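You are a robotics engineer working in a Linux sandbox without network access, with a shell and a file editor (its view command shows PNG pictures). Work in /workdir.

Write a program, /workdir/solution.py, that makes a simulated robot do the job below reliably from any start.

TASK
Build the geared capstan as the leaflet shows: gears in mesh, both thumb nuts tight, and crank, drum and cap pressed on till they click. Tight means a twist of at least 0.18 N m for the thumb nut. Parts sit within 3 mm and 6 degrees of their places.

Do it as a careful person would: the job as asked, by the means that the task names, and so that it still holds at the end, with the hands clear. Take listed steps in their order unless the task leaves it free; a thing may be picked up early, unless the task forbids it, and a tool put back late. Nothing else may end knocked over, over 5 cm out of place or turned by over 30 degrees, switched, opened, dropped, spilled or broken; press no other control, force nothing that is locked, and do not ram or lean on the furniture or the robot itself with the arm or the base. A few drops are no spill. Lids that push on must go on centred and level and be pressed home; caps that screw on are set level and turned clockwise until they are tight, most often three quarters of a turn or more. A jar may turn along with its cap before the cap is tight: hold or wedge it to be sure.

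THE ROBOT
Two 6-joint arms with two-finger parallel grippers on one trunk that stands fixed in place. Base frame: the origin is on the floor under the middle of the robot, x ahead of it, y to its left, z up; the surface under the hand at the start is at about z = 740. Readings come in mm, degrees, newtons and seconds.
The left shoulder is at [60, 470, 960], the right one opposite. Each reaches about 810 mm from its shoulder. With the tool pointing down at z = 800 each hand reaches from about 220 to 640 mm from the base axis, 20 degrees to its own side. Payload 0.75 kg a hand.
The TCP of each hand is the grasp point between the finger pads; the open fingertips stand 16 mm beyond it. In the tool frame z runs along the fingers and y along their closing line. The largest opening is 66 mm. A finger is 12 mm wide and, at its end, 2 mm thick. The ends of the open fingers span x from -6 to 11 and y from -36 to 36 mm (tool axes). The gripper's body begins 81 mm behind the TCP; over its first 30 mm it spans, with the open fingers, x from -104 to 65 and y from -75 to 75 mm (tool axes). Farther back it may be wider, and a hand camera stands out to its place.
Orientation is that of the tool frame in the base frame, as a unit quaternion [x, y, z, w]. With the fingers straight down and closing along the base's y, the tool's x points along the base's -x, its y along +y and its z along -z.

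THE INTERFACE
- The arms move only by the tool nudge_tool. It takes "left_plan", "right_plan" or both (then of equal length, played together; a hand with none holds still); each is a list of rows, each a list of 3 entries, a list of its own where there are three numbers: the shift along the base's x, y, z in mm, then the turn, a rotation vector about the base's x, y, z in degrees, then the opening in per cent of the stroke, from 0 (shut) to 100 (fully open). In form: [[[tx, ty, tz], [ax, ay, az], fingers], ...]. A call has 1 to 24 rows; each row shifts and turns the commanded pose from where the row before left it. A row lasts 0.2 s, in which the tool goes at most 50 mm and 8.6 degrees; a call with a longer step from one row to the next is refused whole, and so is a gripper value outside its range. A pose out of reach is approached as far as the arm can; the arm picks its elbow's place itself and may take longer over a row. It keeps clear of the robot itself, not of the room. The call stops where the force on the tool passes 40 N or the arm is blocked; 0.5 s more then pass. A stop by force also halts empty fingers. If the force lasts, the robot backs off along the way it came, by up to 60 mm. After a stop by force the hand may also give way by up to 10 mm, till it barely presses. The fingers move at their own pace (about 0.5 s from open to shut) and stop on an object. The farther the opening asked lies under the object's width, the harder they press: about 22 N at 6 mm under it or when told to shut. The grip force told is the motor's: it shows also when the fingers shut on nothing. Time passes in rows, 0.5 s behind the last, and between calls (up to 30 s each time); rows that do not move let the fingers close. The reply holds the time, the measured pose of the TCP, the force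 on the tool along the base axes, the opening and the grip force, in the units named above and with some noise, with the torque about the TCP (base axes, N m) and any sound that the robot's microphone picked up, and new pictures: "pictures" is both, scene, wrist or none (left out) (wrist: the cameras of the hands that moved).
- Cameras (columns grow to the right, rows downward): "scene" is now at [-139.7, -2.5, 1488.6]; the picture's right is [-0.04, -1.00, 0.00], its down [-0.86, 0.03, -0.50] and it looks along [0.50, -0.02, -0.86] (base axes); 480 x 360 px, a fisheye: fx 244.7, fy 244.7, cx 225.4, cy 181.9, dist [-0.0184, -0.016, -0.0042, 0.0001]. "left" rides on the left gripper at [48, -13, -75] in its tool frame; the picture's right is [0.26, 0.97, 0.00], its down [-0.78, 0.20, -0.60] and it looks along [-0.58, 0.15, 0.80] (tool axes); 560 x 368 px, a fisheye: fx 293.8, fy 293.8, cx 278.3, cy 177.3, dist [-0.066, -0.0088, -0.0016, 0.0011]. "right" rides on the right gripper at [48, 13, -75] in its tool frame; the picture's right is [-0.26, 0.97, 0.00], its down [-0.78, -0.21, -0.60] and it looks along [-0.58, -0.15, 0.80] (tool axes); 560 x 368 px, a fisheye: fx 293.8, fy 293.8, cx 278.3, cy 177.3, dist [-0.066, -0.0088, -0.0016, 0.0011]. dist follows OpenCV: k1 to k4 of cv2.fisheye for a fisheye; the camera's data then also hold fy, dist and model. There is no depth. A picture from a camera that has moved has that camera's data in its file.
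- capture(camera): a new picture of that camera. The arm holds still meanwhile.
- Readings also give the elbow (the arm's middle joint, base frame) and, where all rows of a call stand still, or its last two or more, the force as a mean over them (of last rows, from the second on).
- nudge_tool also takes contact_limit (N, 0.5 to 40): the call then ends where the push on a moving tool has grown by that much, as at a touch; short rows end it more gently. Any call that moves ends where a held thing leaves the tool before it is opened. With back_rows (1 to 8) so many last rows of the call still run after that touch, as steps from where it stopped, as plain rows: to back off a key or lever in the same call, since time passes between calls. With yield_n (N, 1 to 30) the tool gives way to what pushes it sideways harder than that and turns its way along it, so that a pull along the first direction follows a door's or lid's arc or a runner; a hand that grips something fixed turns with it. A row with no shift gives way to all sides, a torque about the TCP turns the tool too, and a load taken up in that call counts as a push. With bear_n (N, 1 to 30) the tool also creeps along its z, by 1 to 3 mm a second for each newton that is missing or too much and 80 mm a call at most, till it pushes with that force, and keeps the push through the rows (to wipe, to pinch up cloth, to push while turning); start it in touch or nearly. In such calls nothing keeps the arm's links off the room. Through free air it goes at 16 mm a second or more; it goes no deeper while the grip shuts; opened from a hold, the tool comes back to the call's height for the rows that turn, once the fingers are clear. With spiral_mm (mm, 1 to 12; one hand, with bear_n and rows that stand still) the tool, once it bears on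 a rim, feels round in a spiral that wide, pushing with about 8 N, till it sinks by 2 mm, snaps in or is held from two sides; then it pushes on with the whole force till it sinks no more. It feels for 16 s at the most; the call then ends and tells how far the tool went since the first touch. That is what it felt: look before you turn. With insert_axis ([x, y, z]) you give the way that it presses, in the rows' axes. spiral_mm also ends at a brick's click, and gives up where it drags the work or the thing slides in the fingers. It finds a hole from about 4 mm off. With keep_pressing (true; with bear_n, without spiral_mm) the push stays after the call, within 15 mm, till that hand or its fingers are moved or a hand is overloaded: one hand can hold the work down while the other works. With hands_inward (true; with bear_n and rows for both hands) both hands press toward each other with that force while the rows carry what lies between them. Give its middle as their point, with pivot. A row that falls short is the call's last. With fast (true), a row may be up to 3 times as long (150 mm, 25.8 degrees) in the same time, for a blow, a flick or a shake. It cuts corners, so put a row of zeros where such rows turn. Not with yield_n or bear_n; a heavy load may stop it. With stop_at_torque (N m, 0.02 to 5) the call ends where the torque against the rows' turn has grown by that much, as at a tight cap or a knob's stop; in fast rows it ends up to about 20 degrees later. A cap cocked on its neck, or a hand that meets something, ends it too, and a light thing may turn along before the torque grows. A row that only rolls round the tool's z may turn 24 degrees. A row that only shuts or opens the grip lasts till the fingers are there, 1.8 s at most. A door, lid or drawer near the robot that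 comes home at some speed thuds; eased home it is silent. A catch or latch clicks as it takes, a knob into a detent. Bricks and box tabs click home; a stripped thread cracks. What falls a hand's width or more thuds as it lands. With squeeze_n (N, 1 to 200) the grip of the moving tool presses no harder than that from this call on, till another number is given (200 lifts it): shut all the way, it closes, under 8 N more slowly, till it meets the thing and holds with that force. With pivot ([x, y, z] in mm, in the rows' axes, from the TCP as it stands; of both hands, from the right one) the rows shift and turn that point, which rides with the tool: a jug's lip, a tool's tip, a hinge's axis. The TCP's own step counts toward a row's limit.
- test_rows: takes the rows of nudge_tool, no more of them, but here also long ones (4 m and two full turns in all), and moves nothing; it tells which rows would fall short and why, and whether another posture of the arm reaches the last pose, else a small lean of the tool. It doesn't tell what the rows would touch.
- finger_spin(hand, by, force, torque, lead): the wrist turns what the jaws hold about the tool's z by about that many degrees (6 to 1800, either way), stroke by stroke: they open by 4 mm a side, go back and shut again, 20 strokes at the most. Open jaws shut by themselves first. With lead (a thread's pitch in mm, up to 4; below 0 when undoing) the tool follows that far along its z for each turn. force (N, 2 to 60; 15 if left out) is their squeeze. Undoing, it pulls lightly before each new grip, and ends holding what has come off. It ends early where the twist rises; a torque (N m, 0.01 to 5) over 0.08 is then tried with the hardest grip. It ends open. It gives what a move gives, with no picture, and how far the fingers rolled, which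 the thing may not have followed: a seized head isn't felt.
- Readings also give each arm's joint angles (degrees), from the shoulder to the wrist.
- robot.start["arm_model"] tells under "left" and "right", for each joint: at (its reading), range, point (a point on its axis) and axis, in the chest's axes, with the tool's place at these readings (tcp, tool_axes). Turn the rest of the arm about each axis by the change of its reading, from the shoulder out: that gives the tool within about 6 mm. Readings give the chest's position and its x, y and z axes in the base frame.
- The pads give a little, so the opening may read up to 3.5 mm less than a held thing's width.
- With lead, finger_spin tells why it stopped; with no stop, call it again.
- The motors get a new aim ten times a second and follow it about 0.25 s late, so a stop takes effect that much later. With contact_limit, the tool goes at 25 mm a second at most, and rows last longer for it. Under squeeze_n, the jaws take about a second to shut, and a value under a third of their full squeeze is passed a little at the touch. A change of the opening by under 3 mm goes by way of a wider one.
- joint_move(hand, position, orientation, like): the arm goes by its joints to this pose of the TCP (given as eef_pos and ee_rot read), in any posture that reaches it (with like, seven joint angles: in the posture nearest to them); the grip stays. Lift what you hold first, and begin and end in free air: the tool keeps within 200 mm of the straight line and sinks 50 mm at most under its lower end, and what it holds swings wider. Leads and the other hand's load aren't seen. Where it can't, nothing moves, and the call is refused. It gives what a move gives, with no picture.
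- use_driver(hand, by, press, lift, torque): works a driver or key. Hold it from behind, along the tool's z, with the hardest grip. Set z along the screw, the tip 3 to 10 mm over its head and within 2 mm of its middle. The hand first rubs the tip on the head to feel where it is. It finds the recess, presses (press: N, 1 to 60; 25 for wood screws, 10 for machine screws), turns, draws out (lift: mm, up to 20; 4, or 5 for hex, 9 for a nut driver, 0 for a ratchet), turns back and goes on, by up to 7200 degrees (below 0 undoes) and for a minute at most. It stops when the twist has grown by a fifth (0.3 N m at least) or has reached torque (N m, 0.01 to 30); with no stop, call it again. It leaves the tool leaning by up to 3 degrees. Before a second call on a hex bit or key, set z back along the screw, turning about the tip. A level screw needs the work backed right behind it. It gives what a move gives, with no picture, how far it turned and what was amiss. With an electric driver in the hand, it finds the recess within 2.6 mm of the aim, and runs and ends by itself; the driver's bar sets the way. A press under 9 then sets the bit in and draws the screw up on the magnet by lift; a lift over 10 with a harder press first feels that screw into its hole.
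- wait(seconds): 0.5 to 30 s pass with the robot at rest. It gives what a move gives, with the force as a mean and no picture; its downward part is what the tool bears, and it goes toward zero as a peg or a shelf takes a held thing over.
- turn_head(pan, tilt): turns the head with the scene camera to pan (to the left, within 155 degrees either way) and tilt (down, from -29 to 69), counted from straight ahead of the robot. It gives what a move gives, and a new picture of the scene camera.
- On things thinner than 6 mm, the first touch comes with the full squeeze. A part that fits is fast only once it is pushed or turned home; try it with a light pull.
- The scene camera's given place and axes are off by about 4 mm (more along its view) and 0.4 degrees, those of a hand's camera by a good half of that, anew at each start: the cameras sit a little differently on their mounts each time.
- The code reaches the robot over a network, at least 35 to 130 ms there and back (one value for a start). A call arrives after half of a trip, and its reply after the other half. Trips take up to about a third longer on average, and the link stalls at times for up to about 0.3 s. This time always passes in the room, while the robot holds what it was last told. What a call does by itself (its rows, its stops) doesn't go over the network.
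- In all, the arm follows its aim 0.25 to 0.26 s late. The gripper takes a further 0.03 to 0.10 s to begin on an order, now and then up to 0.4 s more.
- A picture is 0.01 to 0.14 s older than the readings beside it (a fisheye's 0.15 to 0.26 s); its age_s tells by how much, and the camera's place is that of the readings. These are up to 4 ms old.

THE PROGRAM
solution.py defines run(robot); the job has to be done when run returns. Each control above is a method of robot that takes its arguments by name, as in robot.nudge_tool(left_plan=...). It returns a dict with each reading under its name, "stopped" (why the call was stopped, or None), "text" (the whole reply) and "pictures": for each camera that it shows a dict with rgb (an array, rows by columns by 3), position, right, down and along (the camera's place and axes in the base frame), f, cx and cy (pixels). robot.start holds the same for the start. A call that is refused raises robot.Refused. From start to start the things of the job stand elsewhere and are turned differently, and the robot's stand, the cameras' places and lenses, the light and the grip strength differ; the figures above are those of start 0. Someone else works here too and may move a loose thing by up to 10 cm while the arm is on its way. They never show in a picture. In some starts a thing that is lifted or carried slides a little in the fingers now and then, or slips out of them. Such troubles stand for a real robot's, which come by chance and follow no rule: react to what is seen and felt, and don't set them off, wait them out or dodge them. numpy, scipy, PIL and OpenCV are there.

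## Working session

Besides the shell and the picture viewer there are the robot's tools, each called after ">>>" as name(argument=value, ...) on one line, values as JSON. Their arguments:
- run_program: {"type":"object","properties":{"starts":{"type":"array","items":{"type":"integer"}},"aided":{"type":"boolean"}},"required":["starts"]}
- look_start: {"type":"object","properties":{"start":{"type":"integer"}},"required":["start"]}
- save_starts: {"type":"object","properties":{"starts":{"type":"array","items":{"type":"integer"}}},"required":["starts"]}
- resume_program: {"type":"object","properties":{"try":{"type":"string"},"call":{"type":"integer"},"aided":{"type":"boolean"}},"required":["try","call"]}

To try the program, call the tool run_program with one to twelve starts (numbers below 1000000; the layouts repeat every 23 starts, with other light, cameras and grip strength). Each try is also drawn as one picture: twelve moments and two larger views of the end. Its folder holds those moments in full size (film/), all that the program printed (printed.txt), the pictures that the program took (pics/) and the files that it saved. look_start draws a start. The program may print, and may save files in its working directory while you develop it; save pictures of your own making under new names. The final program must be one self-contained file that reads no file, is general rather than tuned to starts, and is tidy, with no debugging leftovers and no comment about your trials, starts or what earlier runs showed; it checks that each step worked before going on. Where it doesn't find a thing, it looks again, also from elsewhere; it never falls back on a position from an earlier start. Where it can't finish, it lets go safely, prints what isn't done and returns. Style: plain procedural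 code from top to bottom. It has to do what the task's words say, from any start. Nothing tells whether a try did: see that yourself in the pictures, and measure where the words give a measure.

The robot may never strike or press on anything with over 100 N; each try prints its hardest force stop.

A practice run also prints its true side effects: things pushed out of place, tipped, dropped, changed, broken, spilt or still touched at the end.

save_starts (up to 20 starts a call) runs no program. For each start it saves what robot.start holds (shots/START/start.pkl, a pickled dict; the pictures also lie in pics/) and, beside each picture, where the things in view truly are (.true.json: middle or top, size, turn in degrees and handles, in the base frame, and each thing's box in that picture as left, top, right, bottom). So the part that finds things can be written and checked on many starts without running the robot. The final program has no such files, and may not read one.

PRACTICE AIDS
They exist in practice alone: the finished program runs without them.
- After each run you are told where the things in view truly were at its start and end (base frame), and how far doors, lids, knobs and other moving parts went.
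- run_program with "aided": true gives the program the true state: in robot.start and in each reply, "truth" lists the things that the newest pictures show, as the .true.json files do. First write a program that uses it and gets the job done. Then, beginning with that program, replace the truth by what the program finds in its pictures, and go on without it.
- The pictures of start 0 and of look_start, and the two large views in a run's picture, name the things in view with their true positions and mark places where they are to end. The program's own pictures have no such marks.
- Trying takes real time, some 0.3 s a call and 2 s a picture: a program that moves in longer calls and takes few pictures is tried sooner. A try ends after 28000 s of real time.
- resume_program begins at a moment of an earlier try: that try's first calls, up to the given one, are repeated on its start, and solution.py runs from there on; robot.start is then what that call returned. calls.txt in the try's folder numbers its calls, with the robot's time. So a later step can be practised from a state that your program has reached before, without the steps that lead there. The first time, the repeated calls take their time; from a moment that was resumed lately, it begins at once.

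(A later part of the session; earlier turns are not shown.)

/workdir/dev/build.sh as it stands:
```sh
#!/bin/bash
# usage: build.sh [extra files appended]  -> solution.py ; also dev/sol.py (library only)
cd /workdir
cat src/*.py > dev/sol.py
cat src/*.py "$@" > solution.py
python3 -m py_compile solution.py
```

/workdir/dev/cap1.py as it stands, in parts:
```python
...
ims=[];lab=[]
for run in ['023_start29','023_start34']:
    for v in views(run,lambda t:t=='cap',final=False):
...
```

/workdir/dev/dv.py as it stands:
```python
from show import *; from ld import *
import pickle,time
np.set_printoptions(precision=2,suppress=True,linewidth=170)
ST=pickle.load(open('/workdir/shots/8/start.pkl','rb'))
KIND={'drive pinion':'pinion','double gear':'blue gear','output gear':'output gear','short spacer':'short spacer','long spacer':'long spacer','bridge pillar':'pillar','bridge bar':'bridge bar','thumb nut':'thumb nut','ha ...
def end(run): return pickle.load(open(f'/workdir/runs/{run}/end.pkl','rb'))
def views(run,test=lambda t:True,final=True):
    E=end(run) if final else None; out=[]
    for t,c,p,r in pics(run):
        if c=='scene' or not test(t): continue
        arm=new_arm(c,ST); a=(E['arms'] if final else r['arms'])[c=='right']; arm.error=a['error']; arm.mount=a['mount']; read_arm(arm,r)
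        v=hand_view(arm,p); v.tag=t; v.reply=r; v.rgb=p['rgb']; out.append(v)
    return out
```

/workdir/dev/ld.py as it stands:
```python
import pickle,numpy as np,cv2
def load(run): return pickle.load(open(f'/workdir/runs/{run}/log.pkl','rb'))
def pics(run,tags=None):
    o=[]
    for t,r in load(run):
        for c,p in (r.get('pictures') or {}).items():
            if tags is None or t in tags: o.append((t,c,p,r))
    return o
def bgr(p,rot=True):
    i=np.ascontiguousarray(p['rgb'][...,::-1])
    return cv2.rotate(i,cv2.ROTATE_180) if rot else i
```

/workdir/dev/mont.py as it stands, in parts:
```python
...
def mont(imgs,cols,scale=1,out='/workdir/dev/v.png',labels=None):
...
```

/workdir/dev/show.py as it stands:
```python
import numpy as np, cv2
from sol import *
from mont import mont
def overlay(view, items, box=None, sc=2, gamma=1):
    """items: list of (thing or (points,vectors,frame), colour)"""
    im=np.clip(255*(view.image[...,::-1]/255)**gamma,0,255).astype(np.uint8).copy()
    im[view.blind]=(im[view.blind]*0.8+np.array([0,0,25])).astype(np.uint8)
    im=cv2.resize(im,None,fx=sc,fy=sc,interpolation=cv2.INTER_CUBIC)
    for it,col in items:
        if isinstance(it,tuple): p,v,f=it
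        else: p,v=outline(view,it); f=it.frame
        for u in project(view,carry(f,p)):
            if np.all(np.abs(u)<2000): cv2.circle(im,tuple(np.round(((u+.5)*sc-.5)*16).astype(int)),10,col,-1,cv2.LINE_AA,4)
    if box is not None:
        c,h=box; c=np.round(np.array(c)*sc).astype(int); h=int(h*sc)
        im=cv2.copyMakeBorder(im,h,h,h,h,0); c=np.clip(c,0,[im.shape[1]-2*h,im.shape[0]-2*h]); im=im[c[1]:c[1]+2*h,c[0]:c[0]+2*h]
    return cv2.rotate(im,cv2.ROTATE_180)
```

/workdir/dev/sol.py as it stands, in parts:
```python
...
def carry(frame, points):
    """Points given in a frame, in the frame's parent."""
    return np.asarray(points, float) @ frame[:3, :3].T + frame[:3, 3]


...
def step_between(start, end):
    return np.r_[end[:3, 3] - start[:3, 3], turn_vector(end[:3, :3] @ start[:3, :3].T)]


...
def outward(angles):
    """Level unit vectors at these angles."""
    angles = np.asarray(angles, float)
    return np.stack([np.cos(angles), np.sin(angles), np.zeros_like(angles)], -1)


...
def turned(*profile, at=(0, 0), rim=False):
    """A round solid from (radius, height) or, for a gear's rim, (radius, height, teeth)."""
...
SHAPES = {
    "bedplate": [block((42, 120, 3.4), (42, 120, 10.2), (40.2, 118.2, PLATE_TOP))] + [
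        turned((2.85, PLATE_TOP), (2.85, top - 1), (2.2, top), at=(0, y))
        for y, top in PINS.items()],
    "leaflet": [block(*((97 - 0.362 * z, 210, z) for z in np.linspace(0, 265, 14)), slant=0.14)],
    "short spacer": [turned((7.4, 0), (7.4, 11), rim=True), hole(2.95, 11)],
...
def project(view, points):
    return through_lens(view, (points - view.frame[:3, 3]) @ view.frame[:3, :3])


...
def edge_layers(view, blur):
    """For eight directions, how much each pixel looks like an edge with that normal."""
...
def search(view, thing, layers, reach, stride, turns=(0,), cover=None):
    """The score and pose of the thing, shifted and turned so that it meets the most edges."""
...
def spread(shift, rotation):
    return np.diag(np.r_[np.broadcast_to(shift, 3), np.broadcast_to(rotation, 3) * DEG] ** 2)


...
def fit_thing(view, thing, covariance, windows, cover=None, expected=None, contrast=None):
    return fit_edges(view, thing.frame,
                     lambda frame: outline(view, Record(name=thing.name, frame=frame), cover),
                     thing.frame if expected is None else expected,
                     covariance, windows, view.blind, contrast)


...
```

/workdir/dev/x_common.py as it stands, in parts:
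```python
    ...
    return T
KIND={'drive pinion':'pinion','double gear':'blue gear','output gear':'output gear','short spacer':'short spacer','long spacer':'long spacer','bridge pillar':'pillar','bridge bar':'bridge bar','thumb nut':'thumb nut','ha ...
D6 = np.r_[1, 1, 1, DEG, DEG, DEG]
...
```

View /workdir/dev/v.png

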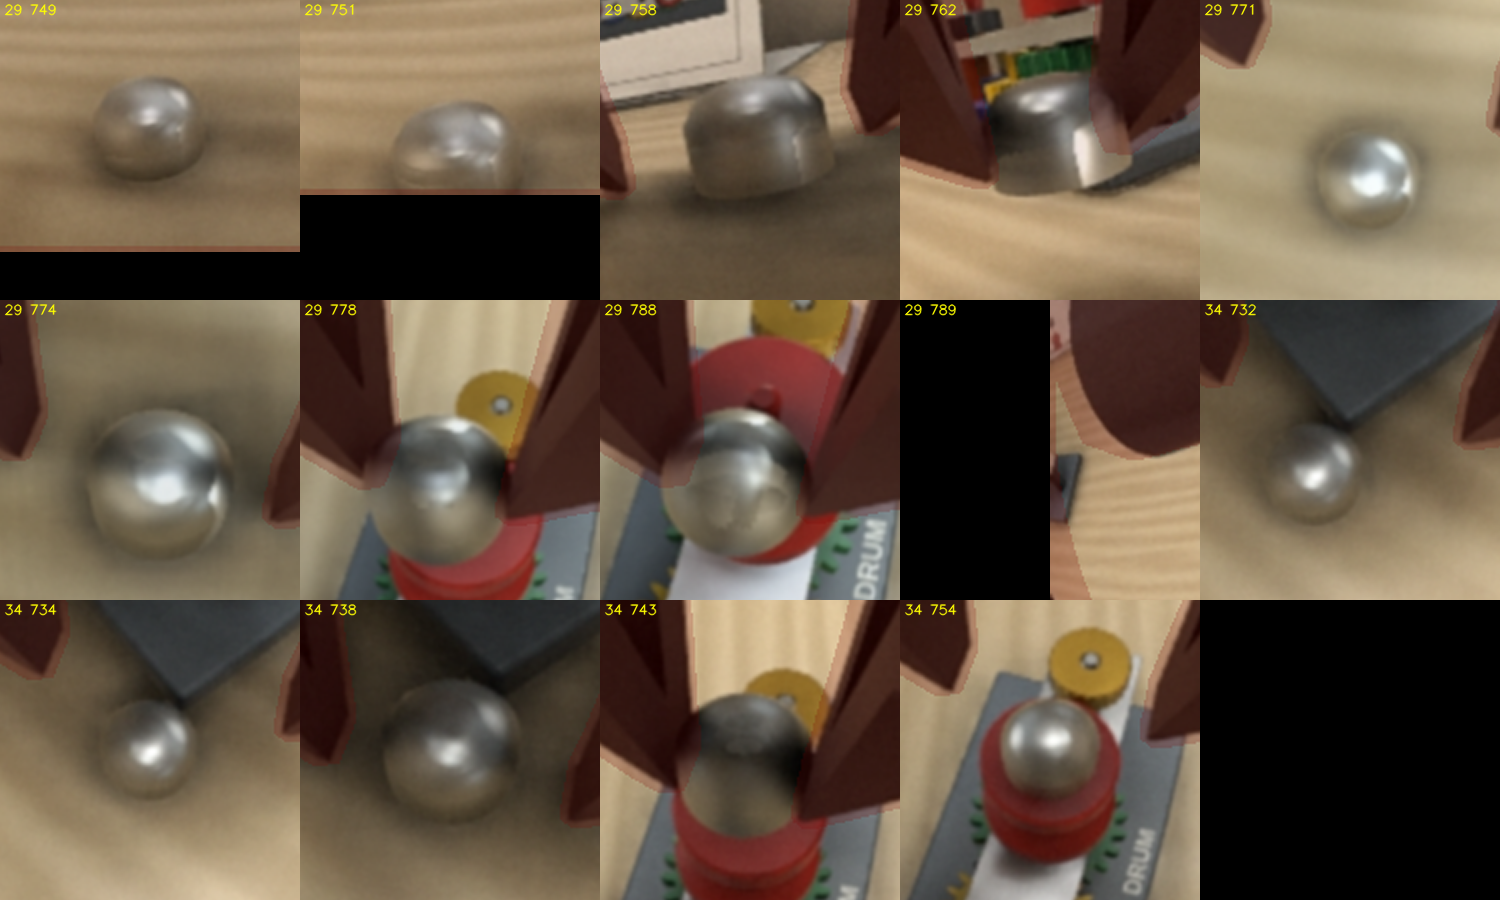

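```bash
cd /workdir/dev; ./build.sh x_common.py 2>/dev/null; cd /workdir; dev/build.sh dev/x_common.py dev/x_full.py; cd dev; cat > cap2.py <<'E'
from dv import *
ims=[];lab=[]
for run in ['023_start29','023_start34']:
    L=load(run)
    for v in views(run,lambda t:t=='cap',final=False):
        n=v.reply['n']
        if v.arm.name=='right' and n>785: continue
        nxt=[r for t,r in L if r['n']>n and r.get('things')]
        caps=[x for x in v.reply['things'] if x[0]=='cap']
        th=Record(name='cap',frame=caps[0][1])
        c=project(v,carry(th.frame,[0,0,6]))
        E=edge_layers(v,1).max(axis=2)
        ims.append(overlay(v,[(th,(0,255,0))],(c,75),2)); lab.append(f"{run[-2:]} {n}")
        w=Record(**vars(v)); w.image=np.dstack([E*255]*3); ims.append(overlay(w,[],(c,75),2)); lab.append('')
        print(n,th.frame[:3,3],[(x['name'],x['centre'],x['tilt']) for x in v.reply['truth'] if x['name'] in('drum cap','capstan drum')])
mont(ims,6,labels=lab,scale=0.9)
E
python3 cap2.py
```

```text
749 [644.72 -49.59 739.9 ] [('capstan drum', [518.0, 151.0, 820.0], 0), ('drum cap', [654.0, -54.0, 748.0], 0)]
751 [657.09 -44.76 739.46] [('capstan drum', [518.0, 151.0, 820.0], 0), ('drum cap', [654.0, -54.0, 748.0], 0)]
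758 [656.56 -44.86 739.67] [('capstan drum', [518.0, 151.0, 820.0], 0), ('drum cap', [654.0, -54.0, 748.0], 0)]
762 [410.51  56.36 764.94] [('capstan drum', [518.0, 151.0, 820.0], 0), ('drum cap', [412.0, 46.0, 776.0], 0)]
771 [409.99  58.83 740.  ] [('capstan drum', [518.0, 151.0, 820.0], 0), ('drum cap', [410.0, 50.0, 748.0], 0)]
774 [408.65  56.05 740.05] [('capstan drum', [518.0, 151.0, 820.0], 0), ('drum cap', [410.0, 50.0, 748.0], 0)]
778 [513.86 155.99 863.03] [('capstan drum', [518.0, 151.0, 820.0], 0), ('drum cap', [522.0, 161.0, 871.0], 0)]
788 [512.53 167.47 833.82] [('capstan drum', [518.0, 155.0, 820.0], 4), ('drum cap', [521.0, 172.0, 843.0], 25)]
732 [394.57  24.52 740.17] [('capstan drum', [455.0, 75.0, 820.0], 0), ('drum cap', [383.0, 25.0, 748.0], 0)]
734 [384.7   27.49 740.  ] [('capstan drum', [455.0, 75.0, 820.0], 0), ('drum cap', [383.0, 25.0, 748.0], 0)]
738 [384.32  27.4  740.01] [('capstan drum', [455.0, 75.0, 820.0], 0), ('drum cap', [383.0, 25.0, 748.0], 0)]
743 [458.06  81.98 860.2 ] [('capstan drum', [455.0, 75.0, 820.0], 0), ('drum cap', [457.0, 82.0, 869.0], 1)]
754 [457.62  79.23 836.02] [('capstan drum', [455.0, 75.0, 820.0], 0), ('drum cap', [455.0, 75.0, 844.0], 0)]
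```

View /workdir/dev/v.png

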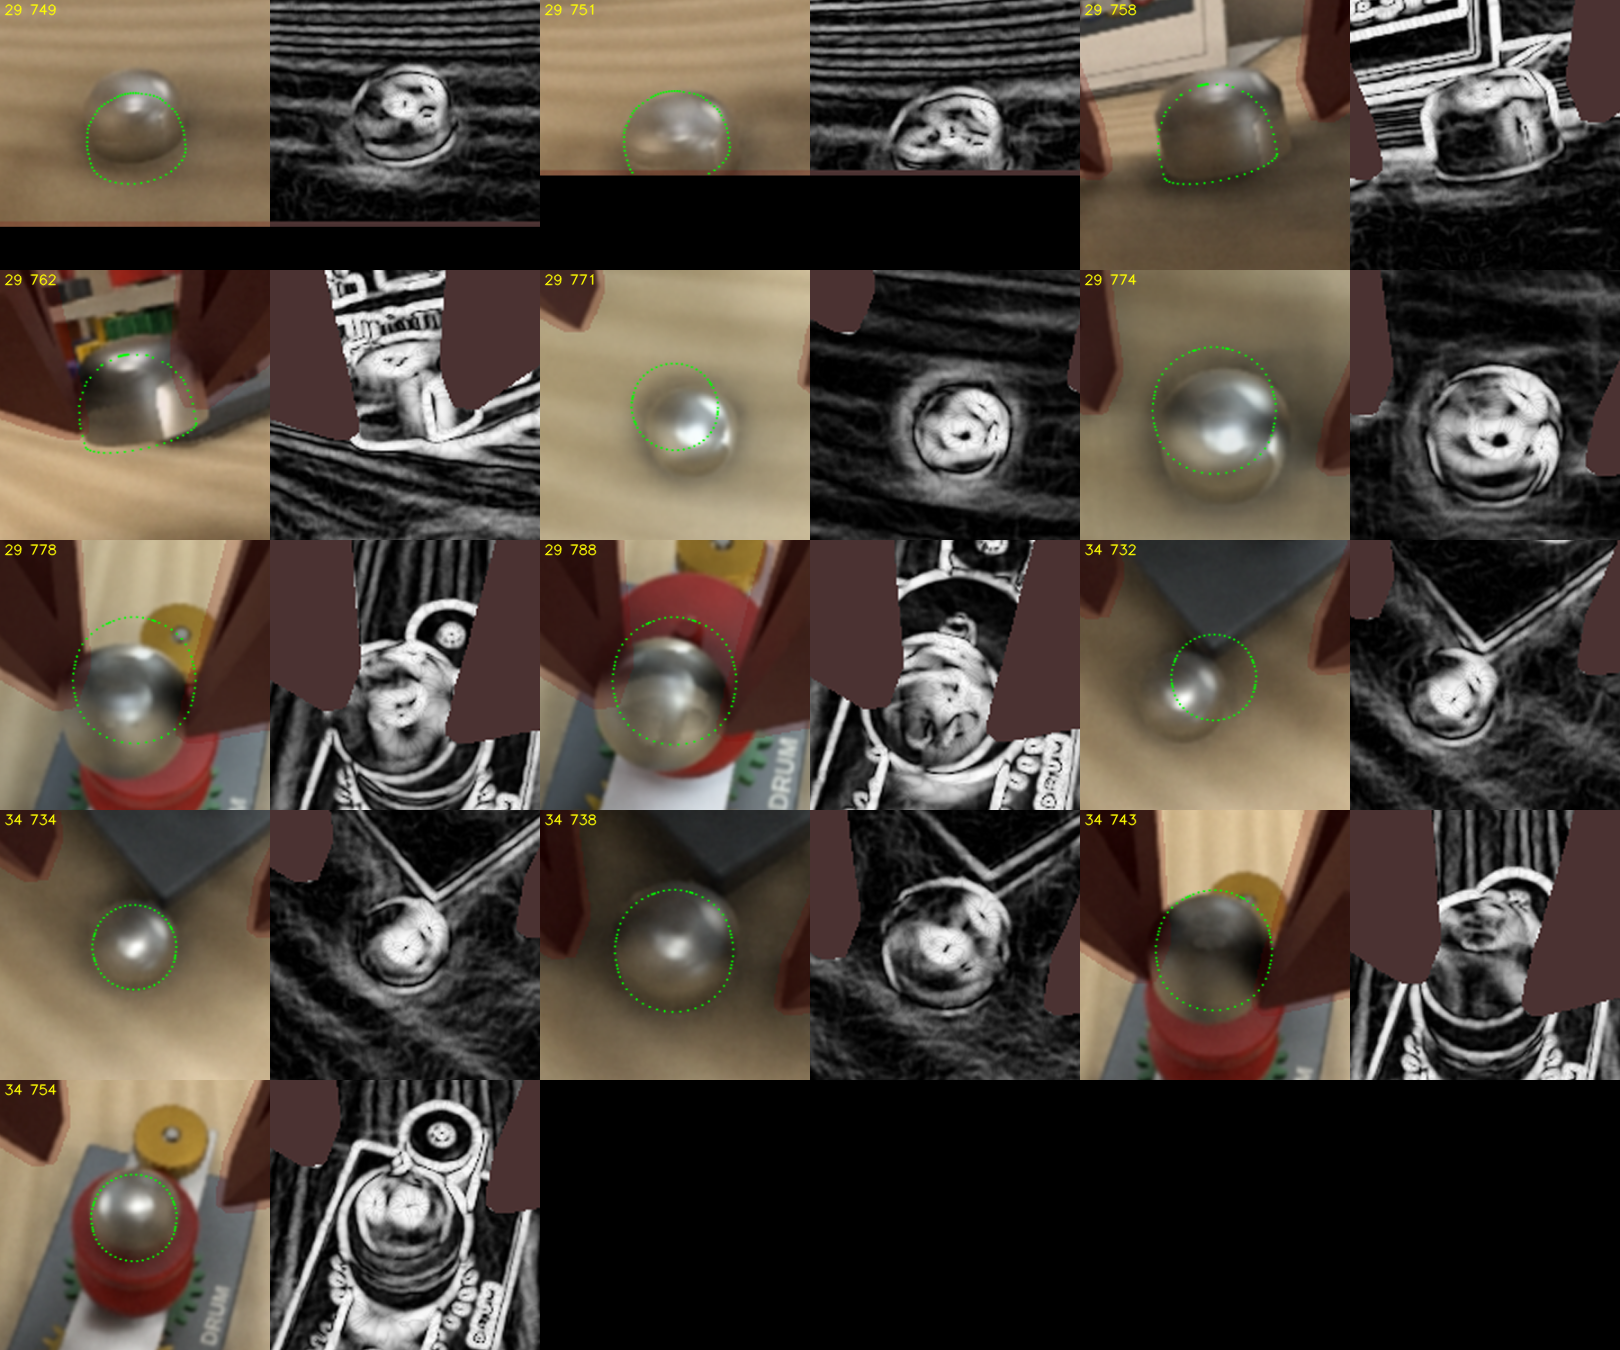

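```bash
cd /workdir/dev; cat > cap3.py <<'E'
from dv import *
import sol
sol.SHAPES['cap']=[turned((11,0),(11,10),(10.2,11.6),(7.8,13.9),(4.4,15.3),(1,15.8))]
def layers2(view, blur, k=60, hp=2.5):
    image = cv2.GaussianBlur(view.image, (0, 0), blur) if blur else view.image
    image = image - cv2.GaussianBlur(image, (0, 0), hp)
    right, down = (cv2.Sobel(image, cv2.CV_32F, *order, scale=(1 + blur) / 8) for order in ((1, 0), (0, 1)))
    whole = np.sum(right ** 2 + down ** 2, -1)
    layers = []
    for across, up, _ in outward(np.arange(8) * np.pi / 8):
        part = np.sum((float(across) * right + float(up) * down) ** 2, -1)
        layers.append((part / (whole + 1e-3)) ** 3 * part / (part + k))
    layers = np.stack(layers, -1)
    layers[view.blind] = 0.25
    return layers
ims=[];lab=[]
for run in ['023_start29','023_start34']:
    L=load(run)
    for v in views(run,lambda t:t=='cap',final=False):
        n=v.reply['n']
        if n>785 or n in(754,762): continue
        caps=[x for x in v.reply['things'] if x[0]=='cap']
        th=Record(name='cap',frame=caps[0][1])
        c=project(v,carry(th.frame,[0,0,6]))
        Ls=layers2(v,0,4,2)
        s,f=search(v,th,Ls,16,0.5)
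        s0,f0=search(v,th,edge_layers(v,1),16,0.5)
        g=Record(name='cap',frame=f)
        fit=fit_thing(v,g,spread((4,4,.8),(.3,.3,4)),(2,1.5))
        print(n,round(s,2),round(s0,2),fit.found,fit.swell,step_between(f,fit.frame)[:3])
        ims.append(overlay(v,[(Record(name='cap',frame=f0),(0,0,255)),(Record(name='cap',frame=fit.frame),(0,255,0))],(c,65),2.3)); lab.append(f"{run[-2:]} {n}")
        w=Record(**vars(v)); w.image=np.dstack([Ls.max(axis=2)*255]*3); ims.append(overlay(w,[],(c,65),2.3)); lab.append('')
mont(ims,6,labels=lab,scale=0.9)
E
python3 cap3.py
```

```text
749 0.5 0.38 0.3900471244466149 -0.017455970250298797 [ 0.59 -0.2  -0.03]
751 0.41 0.35 0.42883805055747054 -0.00934521379025605 [ 0.08  0.17 -0.04]
758 0.42 0.36 0.3538479626670738 0.007029200641131755 [ 0.02 -0.16  0.22]
771 0.51 0.4 0.47789949793119746 -0.11721902393141749 [ 0.02 -0.04 -0.24]
774 0.54 0.44 0.6776011501977963 -0.12396142982509233 [ 0.38  0.22 -0.58]
778 0.55 0.53 0.7116018734519866 0.004552940334291593 [ 0.11 -0.05 -0.03]
732 0.44 0.39 0.5615603917804883 -0.0010428629538605447 [ 0.13 -0.09  0.  ]
734 0.44 0.39 0.5964747067148082 0.14524111656567928 [0.08 0.   0.29]
738 0.43 0.38 0.7349340620459279 0.10611621738213636 [-0.   -0.02  0.47]
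743 0.54 0.53 0.8762197850839429 0.04812357585114378 [-0.01 -0.13  0.17]
```

View /workdir/dev/v.png

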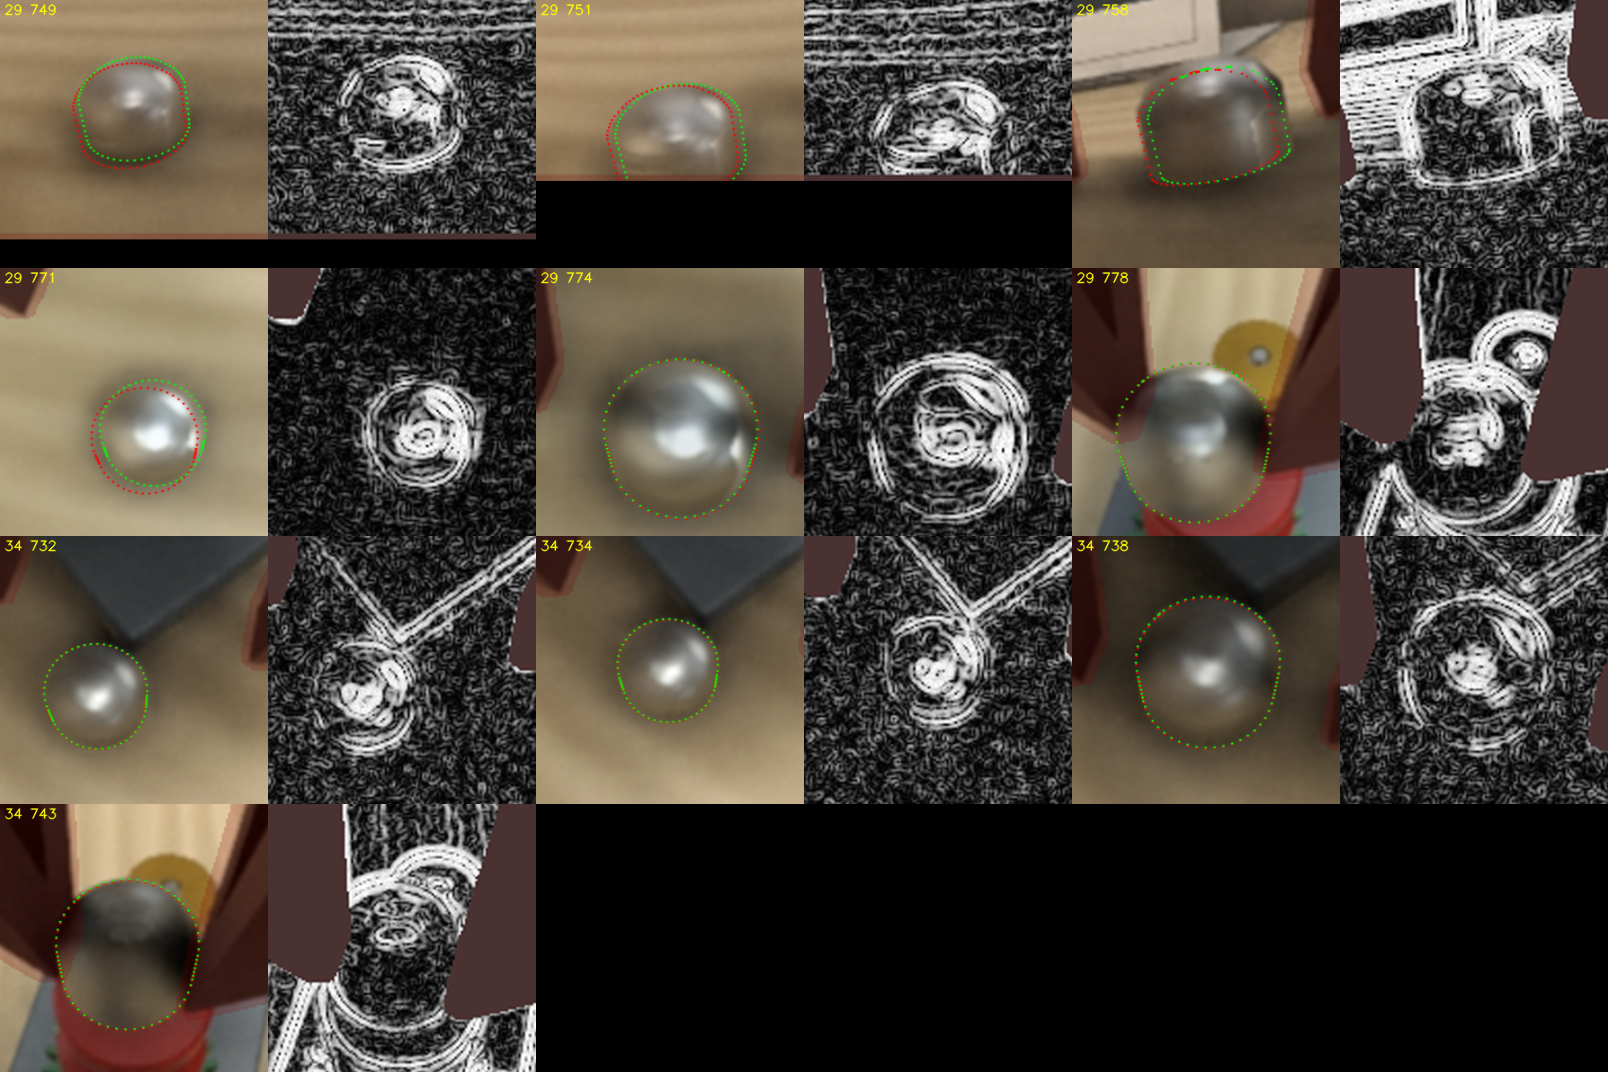

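```bash
cd /workdir/dev; cat > moved.py <<'E'
import sys
from ld import *
from scipy.spatial.transform import Rotation
def scan(run):
    L=load(run); known=[]; print(run)
    for t,r in L:
        tcps=[np.array(r[a+'_eef_pos']) for a in('left','right') if a+'_eef_pos' in r]
        T=r.get('truth') or []
        for x in T:
            c=np.array(x['centre']); same=[k for k in known if k['name']==x['name']]
            many=x['name'] in('thumb nut','bridge pillar','double gear','mooring bollard','bollard')
            k=min(same,key=lambda k:np.linalg.norm(k['c']-c)) if same else None
            d=np.linalg.norm(k['c']-c) if k else 0
            near=min(np.linalg.norm(c-p) for p in tcps)
            if k is None or (many and len(same)<2 and d>20 and near>60): known.append(dict(name=x['name'],c=c,n=r['n'],near=near)); continue
            if d>6 and near>50 and k['near']>50 and c[2]<780 and k['c'][2]<780: print('  ',k['n'],'->',r['n'],t,x['name'],k['c'],c,round(d),'tilt',x['tilt'],'hand',round(near))
            k.update(c=c,n=r['n'],near=near)
for run in sys.argv[1:]: scan(run)
E
python3 moved.py 023_start24 023_start26 023_start29 023_start34 022_start2{3,4,5,6,7,8,9} 022_start3{0,1,2,3,4} 2>&1 | head -70; grep -h ' held ' ../runs/023_*/notes.txt | awk '{print}' | cut -c1-90 | python3 -c "
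import sys,re
for l in sys.stdin:
    v=[float(x) for x in re.findall(r'-?\d+\.\d*',l.split('[')[2])]
    if max(map(abs,v[:3]))>2.4 or max(map(abs,v[3:5]))>3.5: print(l.strip())"
```

```text
023_start24
   35 -> 35 ready deck bollard [ 520. -370.  750.] [ 520. -450.  750.] 80 tilt 0 hand 191
   35 -> 36 ready deck bollard [ 520. -450.  750.] [ 520. -370.  750.] 80 tilt 0 hand 245
   36 -> 36 ready deck bollard [ 520. -370.  750.] [ 440. -370.  750.] 80 tilt 0 hand 275
   36 -> 37 ready deck bollard [ 440. -370.  750.] [ 520. -370.  750.] 80 tilt 0 hand 246
   37 -> 37 ready deck bollard [ 520. -370.  750.] [ 440. -370.  750.] 80 tilt 0 hand 275
   37 -> 38 ready deck bollard [ 440. -370.  750.] [ 520. -370.  750.] 80 tilt 0 hand 238
   38 -> 38 ready deck bollard [ 520. -370.  750.] [ 440. -370.  750.] 80 tilt 0 hand 240
   38 -> 39 ready deck bollard [ 440. -370.  750.] [ 520. -370.  750.] 80 tilt 0 hand 238
   39 -> 39 ready deck bollard [ 520. -370.  750.] [ 440. -370.  750.] 80 tilt 0 hand 239
   41 -> 52 ready deck bollard [ 440. -370.  750.] [ 440. -450.  750.] 80 tilt 0 hand 324
   68 -> 69 ready capstan bedplate [445. 100. 775.] [429. 112. 775.] 20 tilt 0 hand 94
   166 -> 180 yellow gear deck bollard [ 440. -450.  750.] [ 520. -370.  750.] 113 tilt 0 hand 156
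   180 -> 180 yellow gear deck bollard [ 520. -370.  750.] [ 520. -450.  750.] 80 tilt 0 hand 209
   180 -> 180 yellow gear deck bollard [ 520. -450.  750.] [ 440. -370.  750.] 113 tilt 0 hand 223
   180 -> 181 yellow gear deck bollard [ 440. -370.  750.] [ 520. -370.  750.] 80 tilt 0 hand 156
   181 -> 181 yellow gear deck bollard [ 520. -370.  750.] [ 520. -450.  750.] 80 tilt 0 hand 209
   181 -> 181 yellow gear deck bollard [ 520. -450.  750.] [ 440. -370.  750.] 113 tilt 0 hand 223
   181 -> 181 yellow gear deck bollard [ 440. -370.  750.] [ 440. -450.  750.] 80 tilt 0 hand 263
   181 -> 182 yellow gear deck bollard [ 440. -450.  750.] [ 520. -370.  750.] 113 tilt 0 hand 147
   182 -> 182 yellow gear deck bollard [ 520. -370.  750.] [ 520. -450.  750.] 80 tilt 0 hand 203
   182 -> 182 yellow gear deck bollard [ 520. -450.  750.] [ 440. -370.  750.] 113 tilt 0 hand 216
   182 -> 182 yellow gear deck bollard [ 440. -370.  750.] [ 440. -450.  750.] 80 tilt 0 hand 257
   182 -> 183 yellow gear deck bollard [ 440. -450.  750.] [ 520. -370.  750.] 113 tilt 0 hand 145
   183 -> 183 yellow gear deck bollard [ 520. -370.  750.] [ 520. -450.  750.] 80 tilt 0 hand 202
   183 -> 183 yellow gear deck bollard [ 520. -450.  750.] [ 440. -370.  750.] 113 tilt 0 hand 215
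   183 -> 183 yellow gear deck bollard [ 440. -370.  750.] [ 440. -450.  750.] 80 tilt 0 hand 257
   183 -> 184 yellow gear deck bollard [ 440. -450.  750.] [ 520. -370.  750.] 113 tilt 0 hand 145
   184 -> 184 yellow gear deck bollard [ 520. -370.  750.] [ 520. -450.  750.] 80 tilt 0 hand 202
   184 -> 184 yellow gear deck bollard [ 520. -450.  750.] [ 440. -370.  750.] 113 tilt 0 hand 215
   184 -> 184 yellow gear deck bollard [ 440. -370.  750.] [ 440. -450.  750.] 80 tilt 0 hand 257
   184 -> 185 yellow gear deck bollard [ 440. -450.  750.] [ 520. -370.  750.] 113 tilt 0 hand 143
   185 -> 185 yellow gear deck bollard [ 520. -370.  750.] [ 520. -450.  750.] 80 tilt 0 hand 200
   185 -> 185 yellow gear deck bollard [ 520. -450.  750.] [ 440. -370.  750.] 113 tilt 0 hand 213
   185 -> 185 yellow gear deck bollard [ 440. -370.  750.] [ 440. -450.  750.] 80 tilt 0 hand 255
   185 -> 186 yellow gear deck bollard [ 440. -450.  750.] [ 520. -370.  750.] 113 tilt 0 hand 143
   186 -> 186 yellow gear deck bollard [ 520. -370.  750.] [ 520. -450.  750.] 80 tilt 0 hand 200
   186 -> 186 yellow gear deck bollard [ 520. -450.  750.] [ 440. -370.  750.] 113 tilt 0 hand 213
   186 -> 186 yellow gear deck bollard [ 440. -370.  750.] [ 440. -450.  750.] 80 tilt 0 hand 255
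   186 -> 187 yellow gear deck bollard [ 440. -450.  750.] [ 520. -370.  750.] 113 tilt 0 hand 141
   187 -> 187 yellow gear deck bollard [ 520. -370.  750.] [ 520. -450.  750.] 80 tilt 0 hand 198
   187 -> 187 yellow gear deck bollard [ 520. -450.  750.] [ 440. -370.  750.] 113 tilt 0 hand 212
   187 -> 187 yellow gear deck bollard [ 440. -370.  750.] [ 440. -450.  750.] 80 tilt 0 hand 253
   187 -> 188 yellow gear deck bollard [ 440. -450.  750.] [ 520. -370.  750.] 113 tilt 0 hand 149
   188 -> 188 yellow gear deck bollard [ 520. -370.  750.] [ 520. -450.  750.] 80 tilt 0 hand 204
   188 -> 188 yellow gear deck bollard [ 520. -450.  750.] [ 440. -370.  750.] 113 tilt 0 hand 217
   188 -> 188 yellow gear deck bollard [ 440. -370.  750.] [ 440. -450.  750.] 80 tilt 0 hand 258
   188 -> 189 yellow gear deck bollard [ 440. -450.  750.] [ 440. -370.  750.] 80 tilt 0 hand 374
   195 -> 195 yellow gear double gear [435. 140. 762.] [344. -29. 750.] 192 tilt 0 hand 60
   195 -> 196 yellow gear double gear [344. -29. 750.] [435. 140. 762.] 192 tilt 0 hand 439
   196 -> 196 yellow gear double gear [435. 140. 762.] [344. -29. 750.] 192 tilt 0 hand 504
   196 -> 197 yellow gear double gear [344. -29. 750.] [435. 140. 762.] 192 tilt 0 hand 193
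   197 -> 197 yellow gear double gear [435. 140. 762.] [344. -29. 750.] 192 tilt 0 hand 64
   197 -> 198 yellow gear double gear [344. -29. 750.] [435. 140. 762.] 192 tilt 0 hand 192
   198 -> 198 yellow gear double gear [435. 140. 762.] [344. -29. 750.] 192 tilt 0 hand 63
   198 -> 199 yellow gear double gear [344. -29. 750.] [435. 140. 762.] 192 tilt 0 hand 185
   220 -> 220 yellow gear double gear [436. 140. 762.] [430. 104. 773.] 38 tilt 0 hand 60
   220 -> 221 yellow gear double gear [430. 104. 773.] [436. 140. 762.] 38 tilt 0 hand 78
   221 -> 221 yellow gear double gear [436. 140. 762.] [430. 104. 773.] 38 tilt 0 hand 60
   221 -> 222 output gear double gear [430. 104. 773.] [436. 140. 762.] 38 tilt 0 hand 440
   222 -> 222 output gear double gear [436. 140. 762.] [430. 104. 773.] 38 tilt 0 hand 457
   222 -> 223 output gear double gear [430. 104. 773.] [436. 140. 762.] 38 tilt 0 hand 411
   223 -> 223 output gear double gear [436. 140. 762.] [430. 104. 773.] 38 tilt 0 hand 377
   189 -> 223 output gear deck bollard [ 440. -370.  750.] [ 520. -370.  750.] 80 tilt 0 hand 129
   223 -> 223 output gear deck bollard [ 520. -370.  750.] [ 440. -370.  750.] 80 tilt 0 hand 156
   223 -> 223 output gear deck bollard [ 440. -370.  750.] [ 520. -450.  750.] 113 tilt 0 hand 202
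   223 -> 223 output gear deck bollard [ 520. -450.  750.] [ 440. -450.  750.] 80 tilt 0 hand 221
   223 -> 224 output gear double gear [430. 104. 773.] [436. 140. 762.] 38 tilt 0 hand 411
   224 -> 224 output gear double gear [436. 140. 762.] [430. 104. 773.] 38 tilt 0 hand 377
   223 -> 224 output gear deck bollard [ 440. -450.  750.] [ 520. -370.  750.] 113 tilt 0 hand 128Traceback (most recent call last):
  File "<string>", line 5, in <module>
    if max(map(abs,v[:3]))>2.4 or max(map(abs,v[3:5]))>3.5: print(l.strip())
                                  ~~~^^^^^^^^^^^^^^^^^
ValueError: max() iterable argument is empty
```

```bash
cd /workdir/dev; cat > moved.py <<'E'
import sys
from ld import *
COUNT={'thumb nut':2,'bridge pillar':2,'double gear':2,'deck bollard':4}
def scan(run):
    L=load(run); last={}; print(run)
    for t,r in L:
        tcps=[np.array(r[a+'_eef_pos']) for a in('left','right') if a+'_eef_pos' in r]
        T=r.get('truth') or []
        for name in {x['name'] for x in T}:
            now=[(np.array(x['centre']),x['tilt']) for x in T if x['name']==name]
            known=last.setdefault(name,[])
            for c,tilt in now:
                near=min(np.linalg.norm(c-p) for p in tcps)
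                k=min(known,key=lambda k:np.linalg.norm(k['c']-c)) if known else None
                d=np.linalg.norm(k['c']-c) if k else 1e9
                if d>6 and len(known)<COUNT.get(name,1): known.append(dict(c=c,n=r['n'],near=near)); continue
                if d>6:
                    free=[q for q in known if all(np.linalg.norm(q['c']-e)>6 for e,_ in now)] or known
                    k=min(free,key=lambda q:np.linalg.norm(q['c']-c)-1000*(q['near']<50))
                    if k['near']>50 and (near>50): print('  ',k['n'],'->',r['n'],t,name,k['c'],c,round(np.linalg.norm(k['c']-c)),'tilt',tilt,'hand',round(k['near']),round(near))
                k.update(c=c,n=r['n'],near=near)
for run in sys.argv[1:]: scan(run)
E
python3 moved.py 023_start24 023_start26 023_start29 023_start34 022_start2{3,4,5,6,7,8,9} 022_start3{0,1,2,3,4} 2>&1 | head -60; grep -h '\] held ' ../runs/023_*/notes.txt | cut -c1-90 | python3 -c "
import sys,re
for l in sys.stdin:
    v=[float(x) for x in re.findall(r'-?\d+\.\d*',l.split('[')[2])]
    if max(map(abs,v[:3]))>2.4 or max(map(abs,v[3:5]))>3.5: print(l.strip())"
```

```text
023_start24
   68 -> 69 ready capstan bedplate [445. 100. 775.] [429. 112. 775.] 20 tilt 0 hand 95 94
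   481 -> 482 thumb nut drive pinion [442. 178. 778.] [450. 178. 778.] 8 tilt 0 hand 61 56
   319 -> 511 thumb nut short spacer [431. 104. 757.] [436. 108. 757.] 6 tilt 0 hand 99 163
   636 -> 637 thumb nut bridge pillar [421.  25. 769.] [403.  30. 769.] 19 tilt 0 hand 51 54
   636 -> 637 thumb nut long spacer [430.  70. 763.] [416.  74. 763.] 15 tilt 0 hand 67 81
   636 -> 637 thumb nut double gear [443. 140. 762.] [435. 143. 762.] 9 tilt 0 hand 123 141
   636 -> 637 thumb nut double gear [436. 105. 773.] [426. 109. 773.] 11 tilt 0 hand 86 105
   636 -> 637 thumb nut bridge bar [440. 123. 790.] [431. 127. 790.] 10 tilt 0 hand 96 116
   636 -> 637 thumb nut capstan bedplate [440. 123. 775.] [431. 126. 775.] 9 tilt 0 hand 102 120
023_start26
   67 -> 68 ready capstan bedplate [445. 100. 775.] [430. 113. 775.] 20 tilt 0 hand 101 101
   70 -> 71 ready capstan bedplate [429. 115. 775.] [436. 121. 775.] 9 tilt 0 hand 101 100
   411 -> 412 thumb nut output gear [432.  72. 789.] [441.  74. 789.] 9 tilt 0 hand 153 144
   411 -> 412 thumb nut double gear [439. 144. 762.] [458. 144. 762.] 19 tilt 0 hand 93 89
   411 -> 412 thumb nut double gear [435. 108. 773.] [449. 109. 773.] 14 tilt 0 hand 121 114
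   411 -> 412 thumb nut drive pinion [442. 179. 778.] [466. 179. 778.] 24 tilt 0 hand 55 58
   411 -> 412 thumb nut bridge bar [437. 126. 790.] [455. 127. 790.] 18 tilt 0 hand 99 94
   411 -> 412 thumb nut capstan bedplate [437. 126. 775.] [454. 126. 775.] 17 tilt 0 hand 104 99
   414 -> 415 thumb nut bridge pillar [481. 224. 769.] [487. 223. 769.] 6 tilt 0 hand 57 57
   325 -> 418 thumb nut bridge pillar [428.  25. 769.] [431.  31. 769.] 7 tilt 0 hand 130 216
023_start29
   72 -> 73 ready capstan bedplate [545. 200. 775.] [530. 206. 775.] 16 tilt 0 hand 104 105
   474 -> 478 thumb nut thumb nut [ 425. -202.  747.] [ 401. -114.  747.] 91 tilt 0 hand 404 102
   623 -> 624 thumb nut output gear [524. 156. 789.] [514. 158. 789.] 10 tilt 0 hand 53 67
   623 -> 624 thumb nut double gear [529. 192. 773.] [521. 193. 773.] 8 tilt 0 hand 93 105
   623 -> 624 thumb nut bridge bar [531. 211. 790.] [524. 212. 790.] 7 tilt 0 hand 104 118
   623 -> 624 thumb nut capstan bedplate [531. 210. 775.] [525. 211. 775.] 6 tilt 0 hand 108 121
   517 -> 669 thumb nut thumb nut [546. 310. 802.] [545. 302. 802.] 8 tilt 0 hand 211 204
   517 -> 678 crank bridge pillar [519. 112. 769.] [510. 106. 769.] 11 tilt 0 hand 79 114
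   513 -> 678 crank long spacer [525. 157. 763.] [518. 151. 763.] 9 tilt 0 hand 254 146
   498 -> 690 crank short spacer [530. 193. 757.] [524. 186. 757.] 9 tilt 0 hand 274 169
   781 -> 782 cap hand crank [537. 257. 812.] [531. 259. 812.] 6 tilt 0 hand 121 123
   781 -> 782 cap drive pinion [537. 257. 778.] [531. 259. 778.] 6 tilt 0 hand 138 140
023_start34
   31 -> 31 ready folded blue t-shirt [142. 750. 771.] [149. 754. 750.] 22 tilt 0 hand 426 440
   31 -> 32 ready folded blue t-shirt [149. 754. 750.] [142. 750. 771.] 22 tilt 0 hand 440 426
   71 -> 72 ready capstan bedplate [495. 100. 775.] [468. 119. 775.] 33 tilt 0 hand 109 106
   71 -> 72 ready drum cap [393.  21. 748.] [386.  24. 748.] 8 tilt 0 hand 120 75
   74 -> 75 ready capstan bedplate [467. 121. 775.] [473. 128. 775.] 9 tilt 0 hand 106 106
   503 -> 503 thumb nut folded blue t-shirt [142. 750. 771.] [149. 754. 750.] 22 tilt 0 hand 429 443
   503 -> 504 thumb nut folded blue t-shirt [149. 754. 750.] [142. 750. 771.] 22 tilt 0 hand 443 429
   519 -> 649 thumb nut thumb nut [503. 228. 802.] [501. 222. 802.] 6 tilt 0 hand 210 204
   662 -> 662 crank folded blue t-shirt [142. 750. 771.] [149. 754. 750.] 22 tilt 0 hand 431 445
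   519 -> 663 crank long spacer [461.  80. 763.] [455.  75. 763.] 8 tilt 0 hand 101 171
   662 -> 706 drum folded blue t-shirt [149. 754. 750.] [142. 750. 771.] 22 tilt 0 hand 445 428
022_start23
022_start24
022_start25
022_start26
022_start27
022_start28
022_start29
022_start30
022_start31
022_start32
022_start33
022_start34
   31 -> 31 cal folded blue t-shirt [142. 750. 771.] [149. 754. 750.] 22 tilt 0 hand 426 440
   31 -> 32 cal folded blue t-shirt [149. 754. 750.] [142. 750. 771.] 22 tilt 0 hand 440 426
[515] held thumb nut 0.77 [-1.31  0.57  1.42 -0.23  4.24  3.76]
[314] held bridge bar 0.84 [ 0.12  0.01  3.84  0.11 -0.24 -0.2 ]
[743] held cap 0.91 [ 4.28 -0.3  -4.21  0.16  2.    0.96]
```

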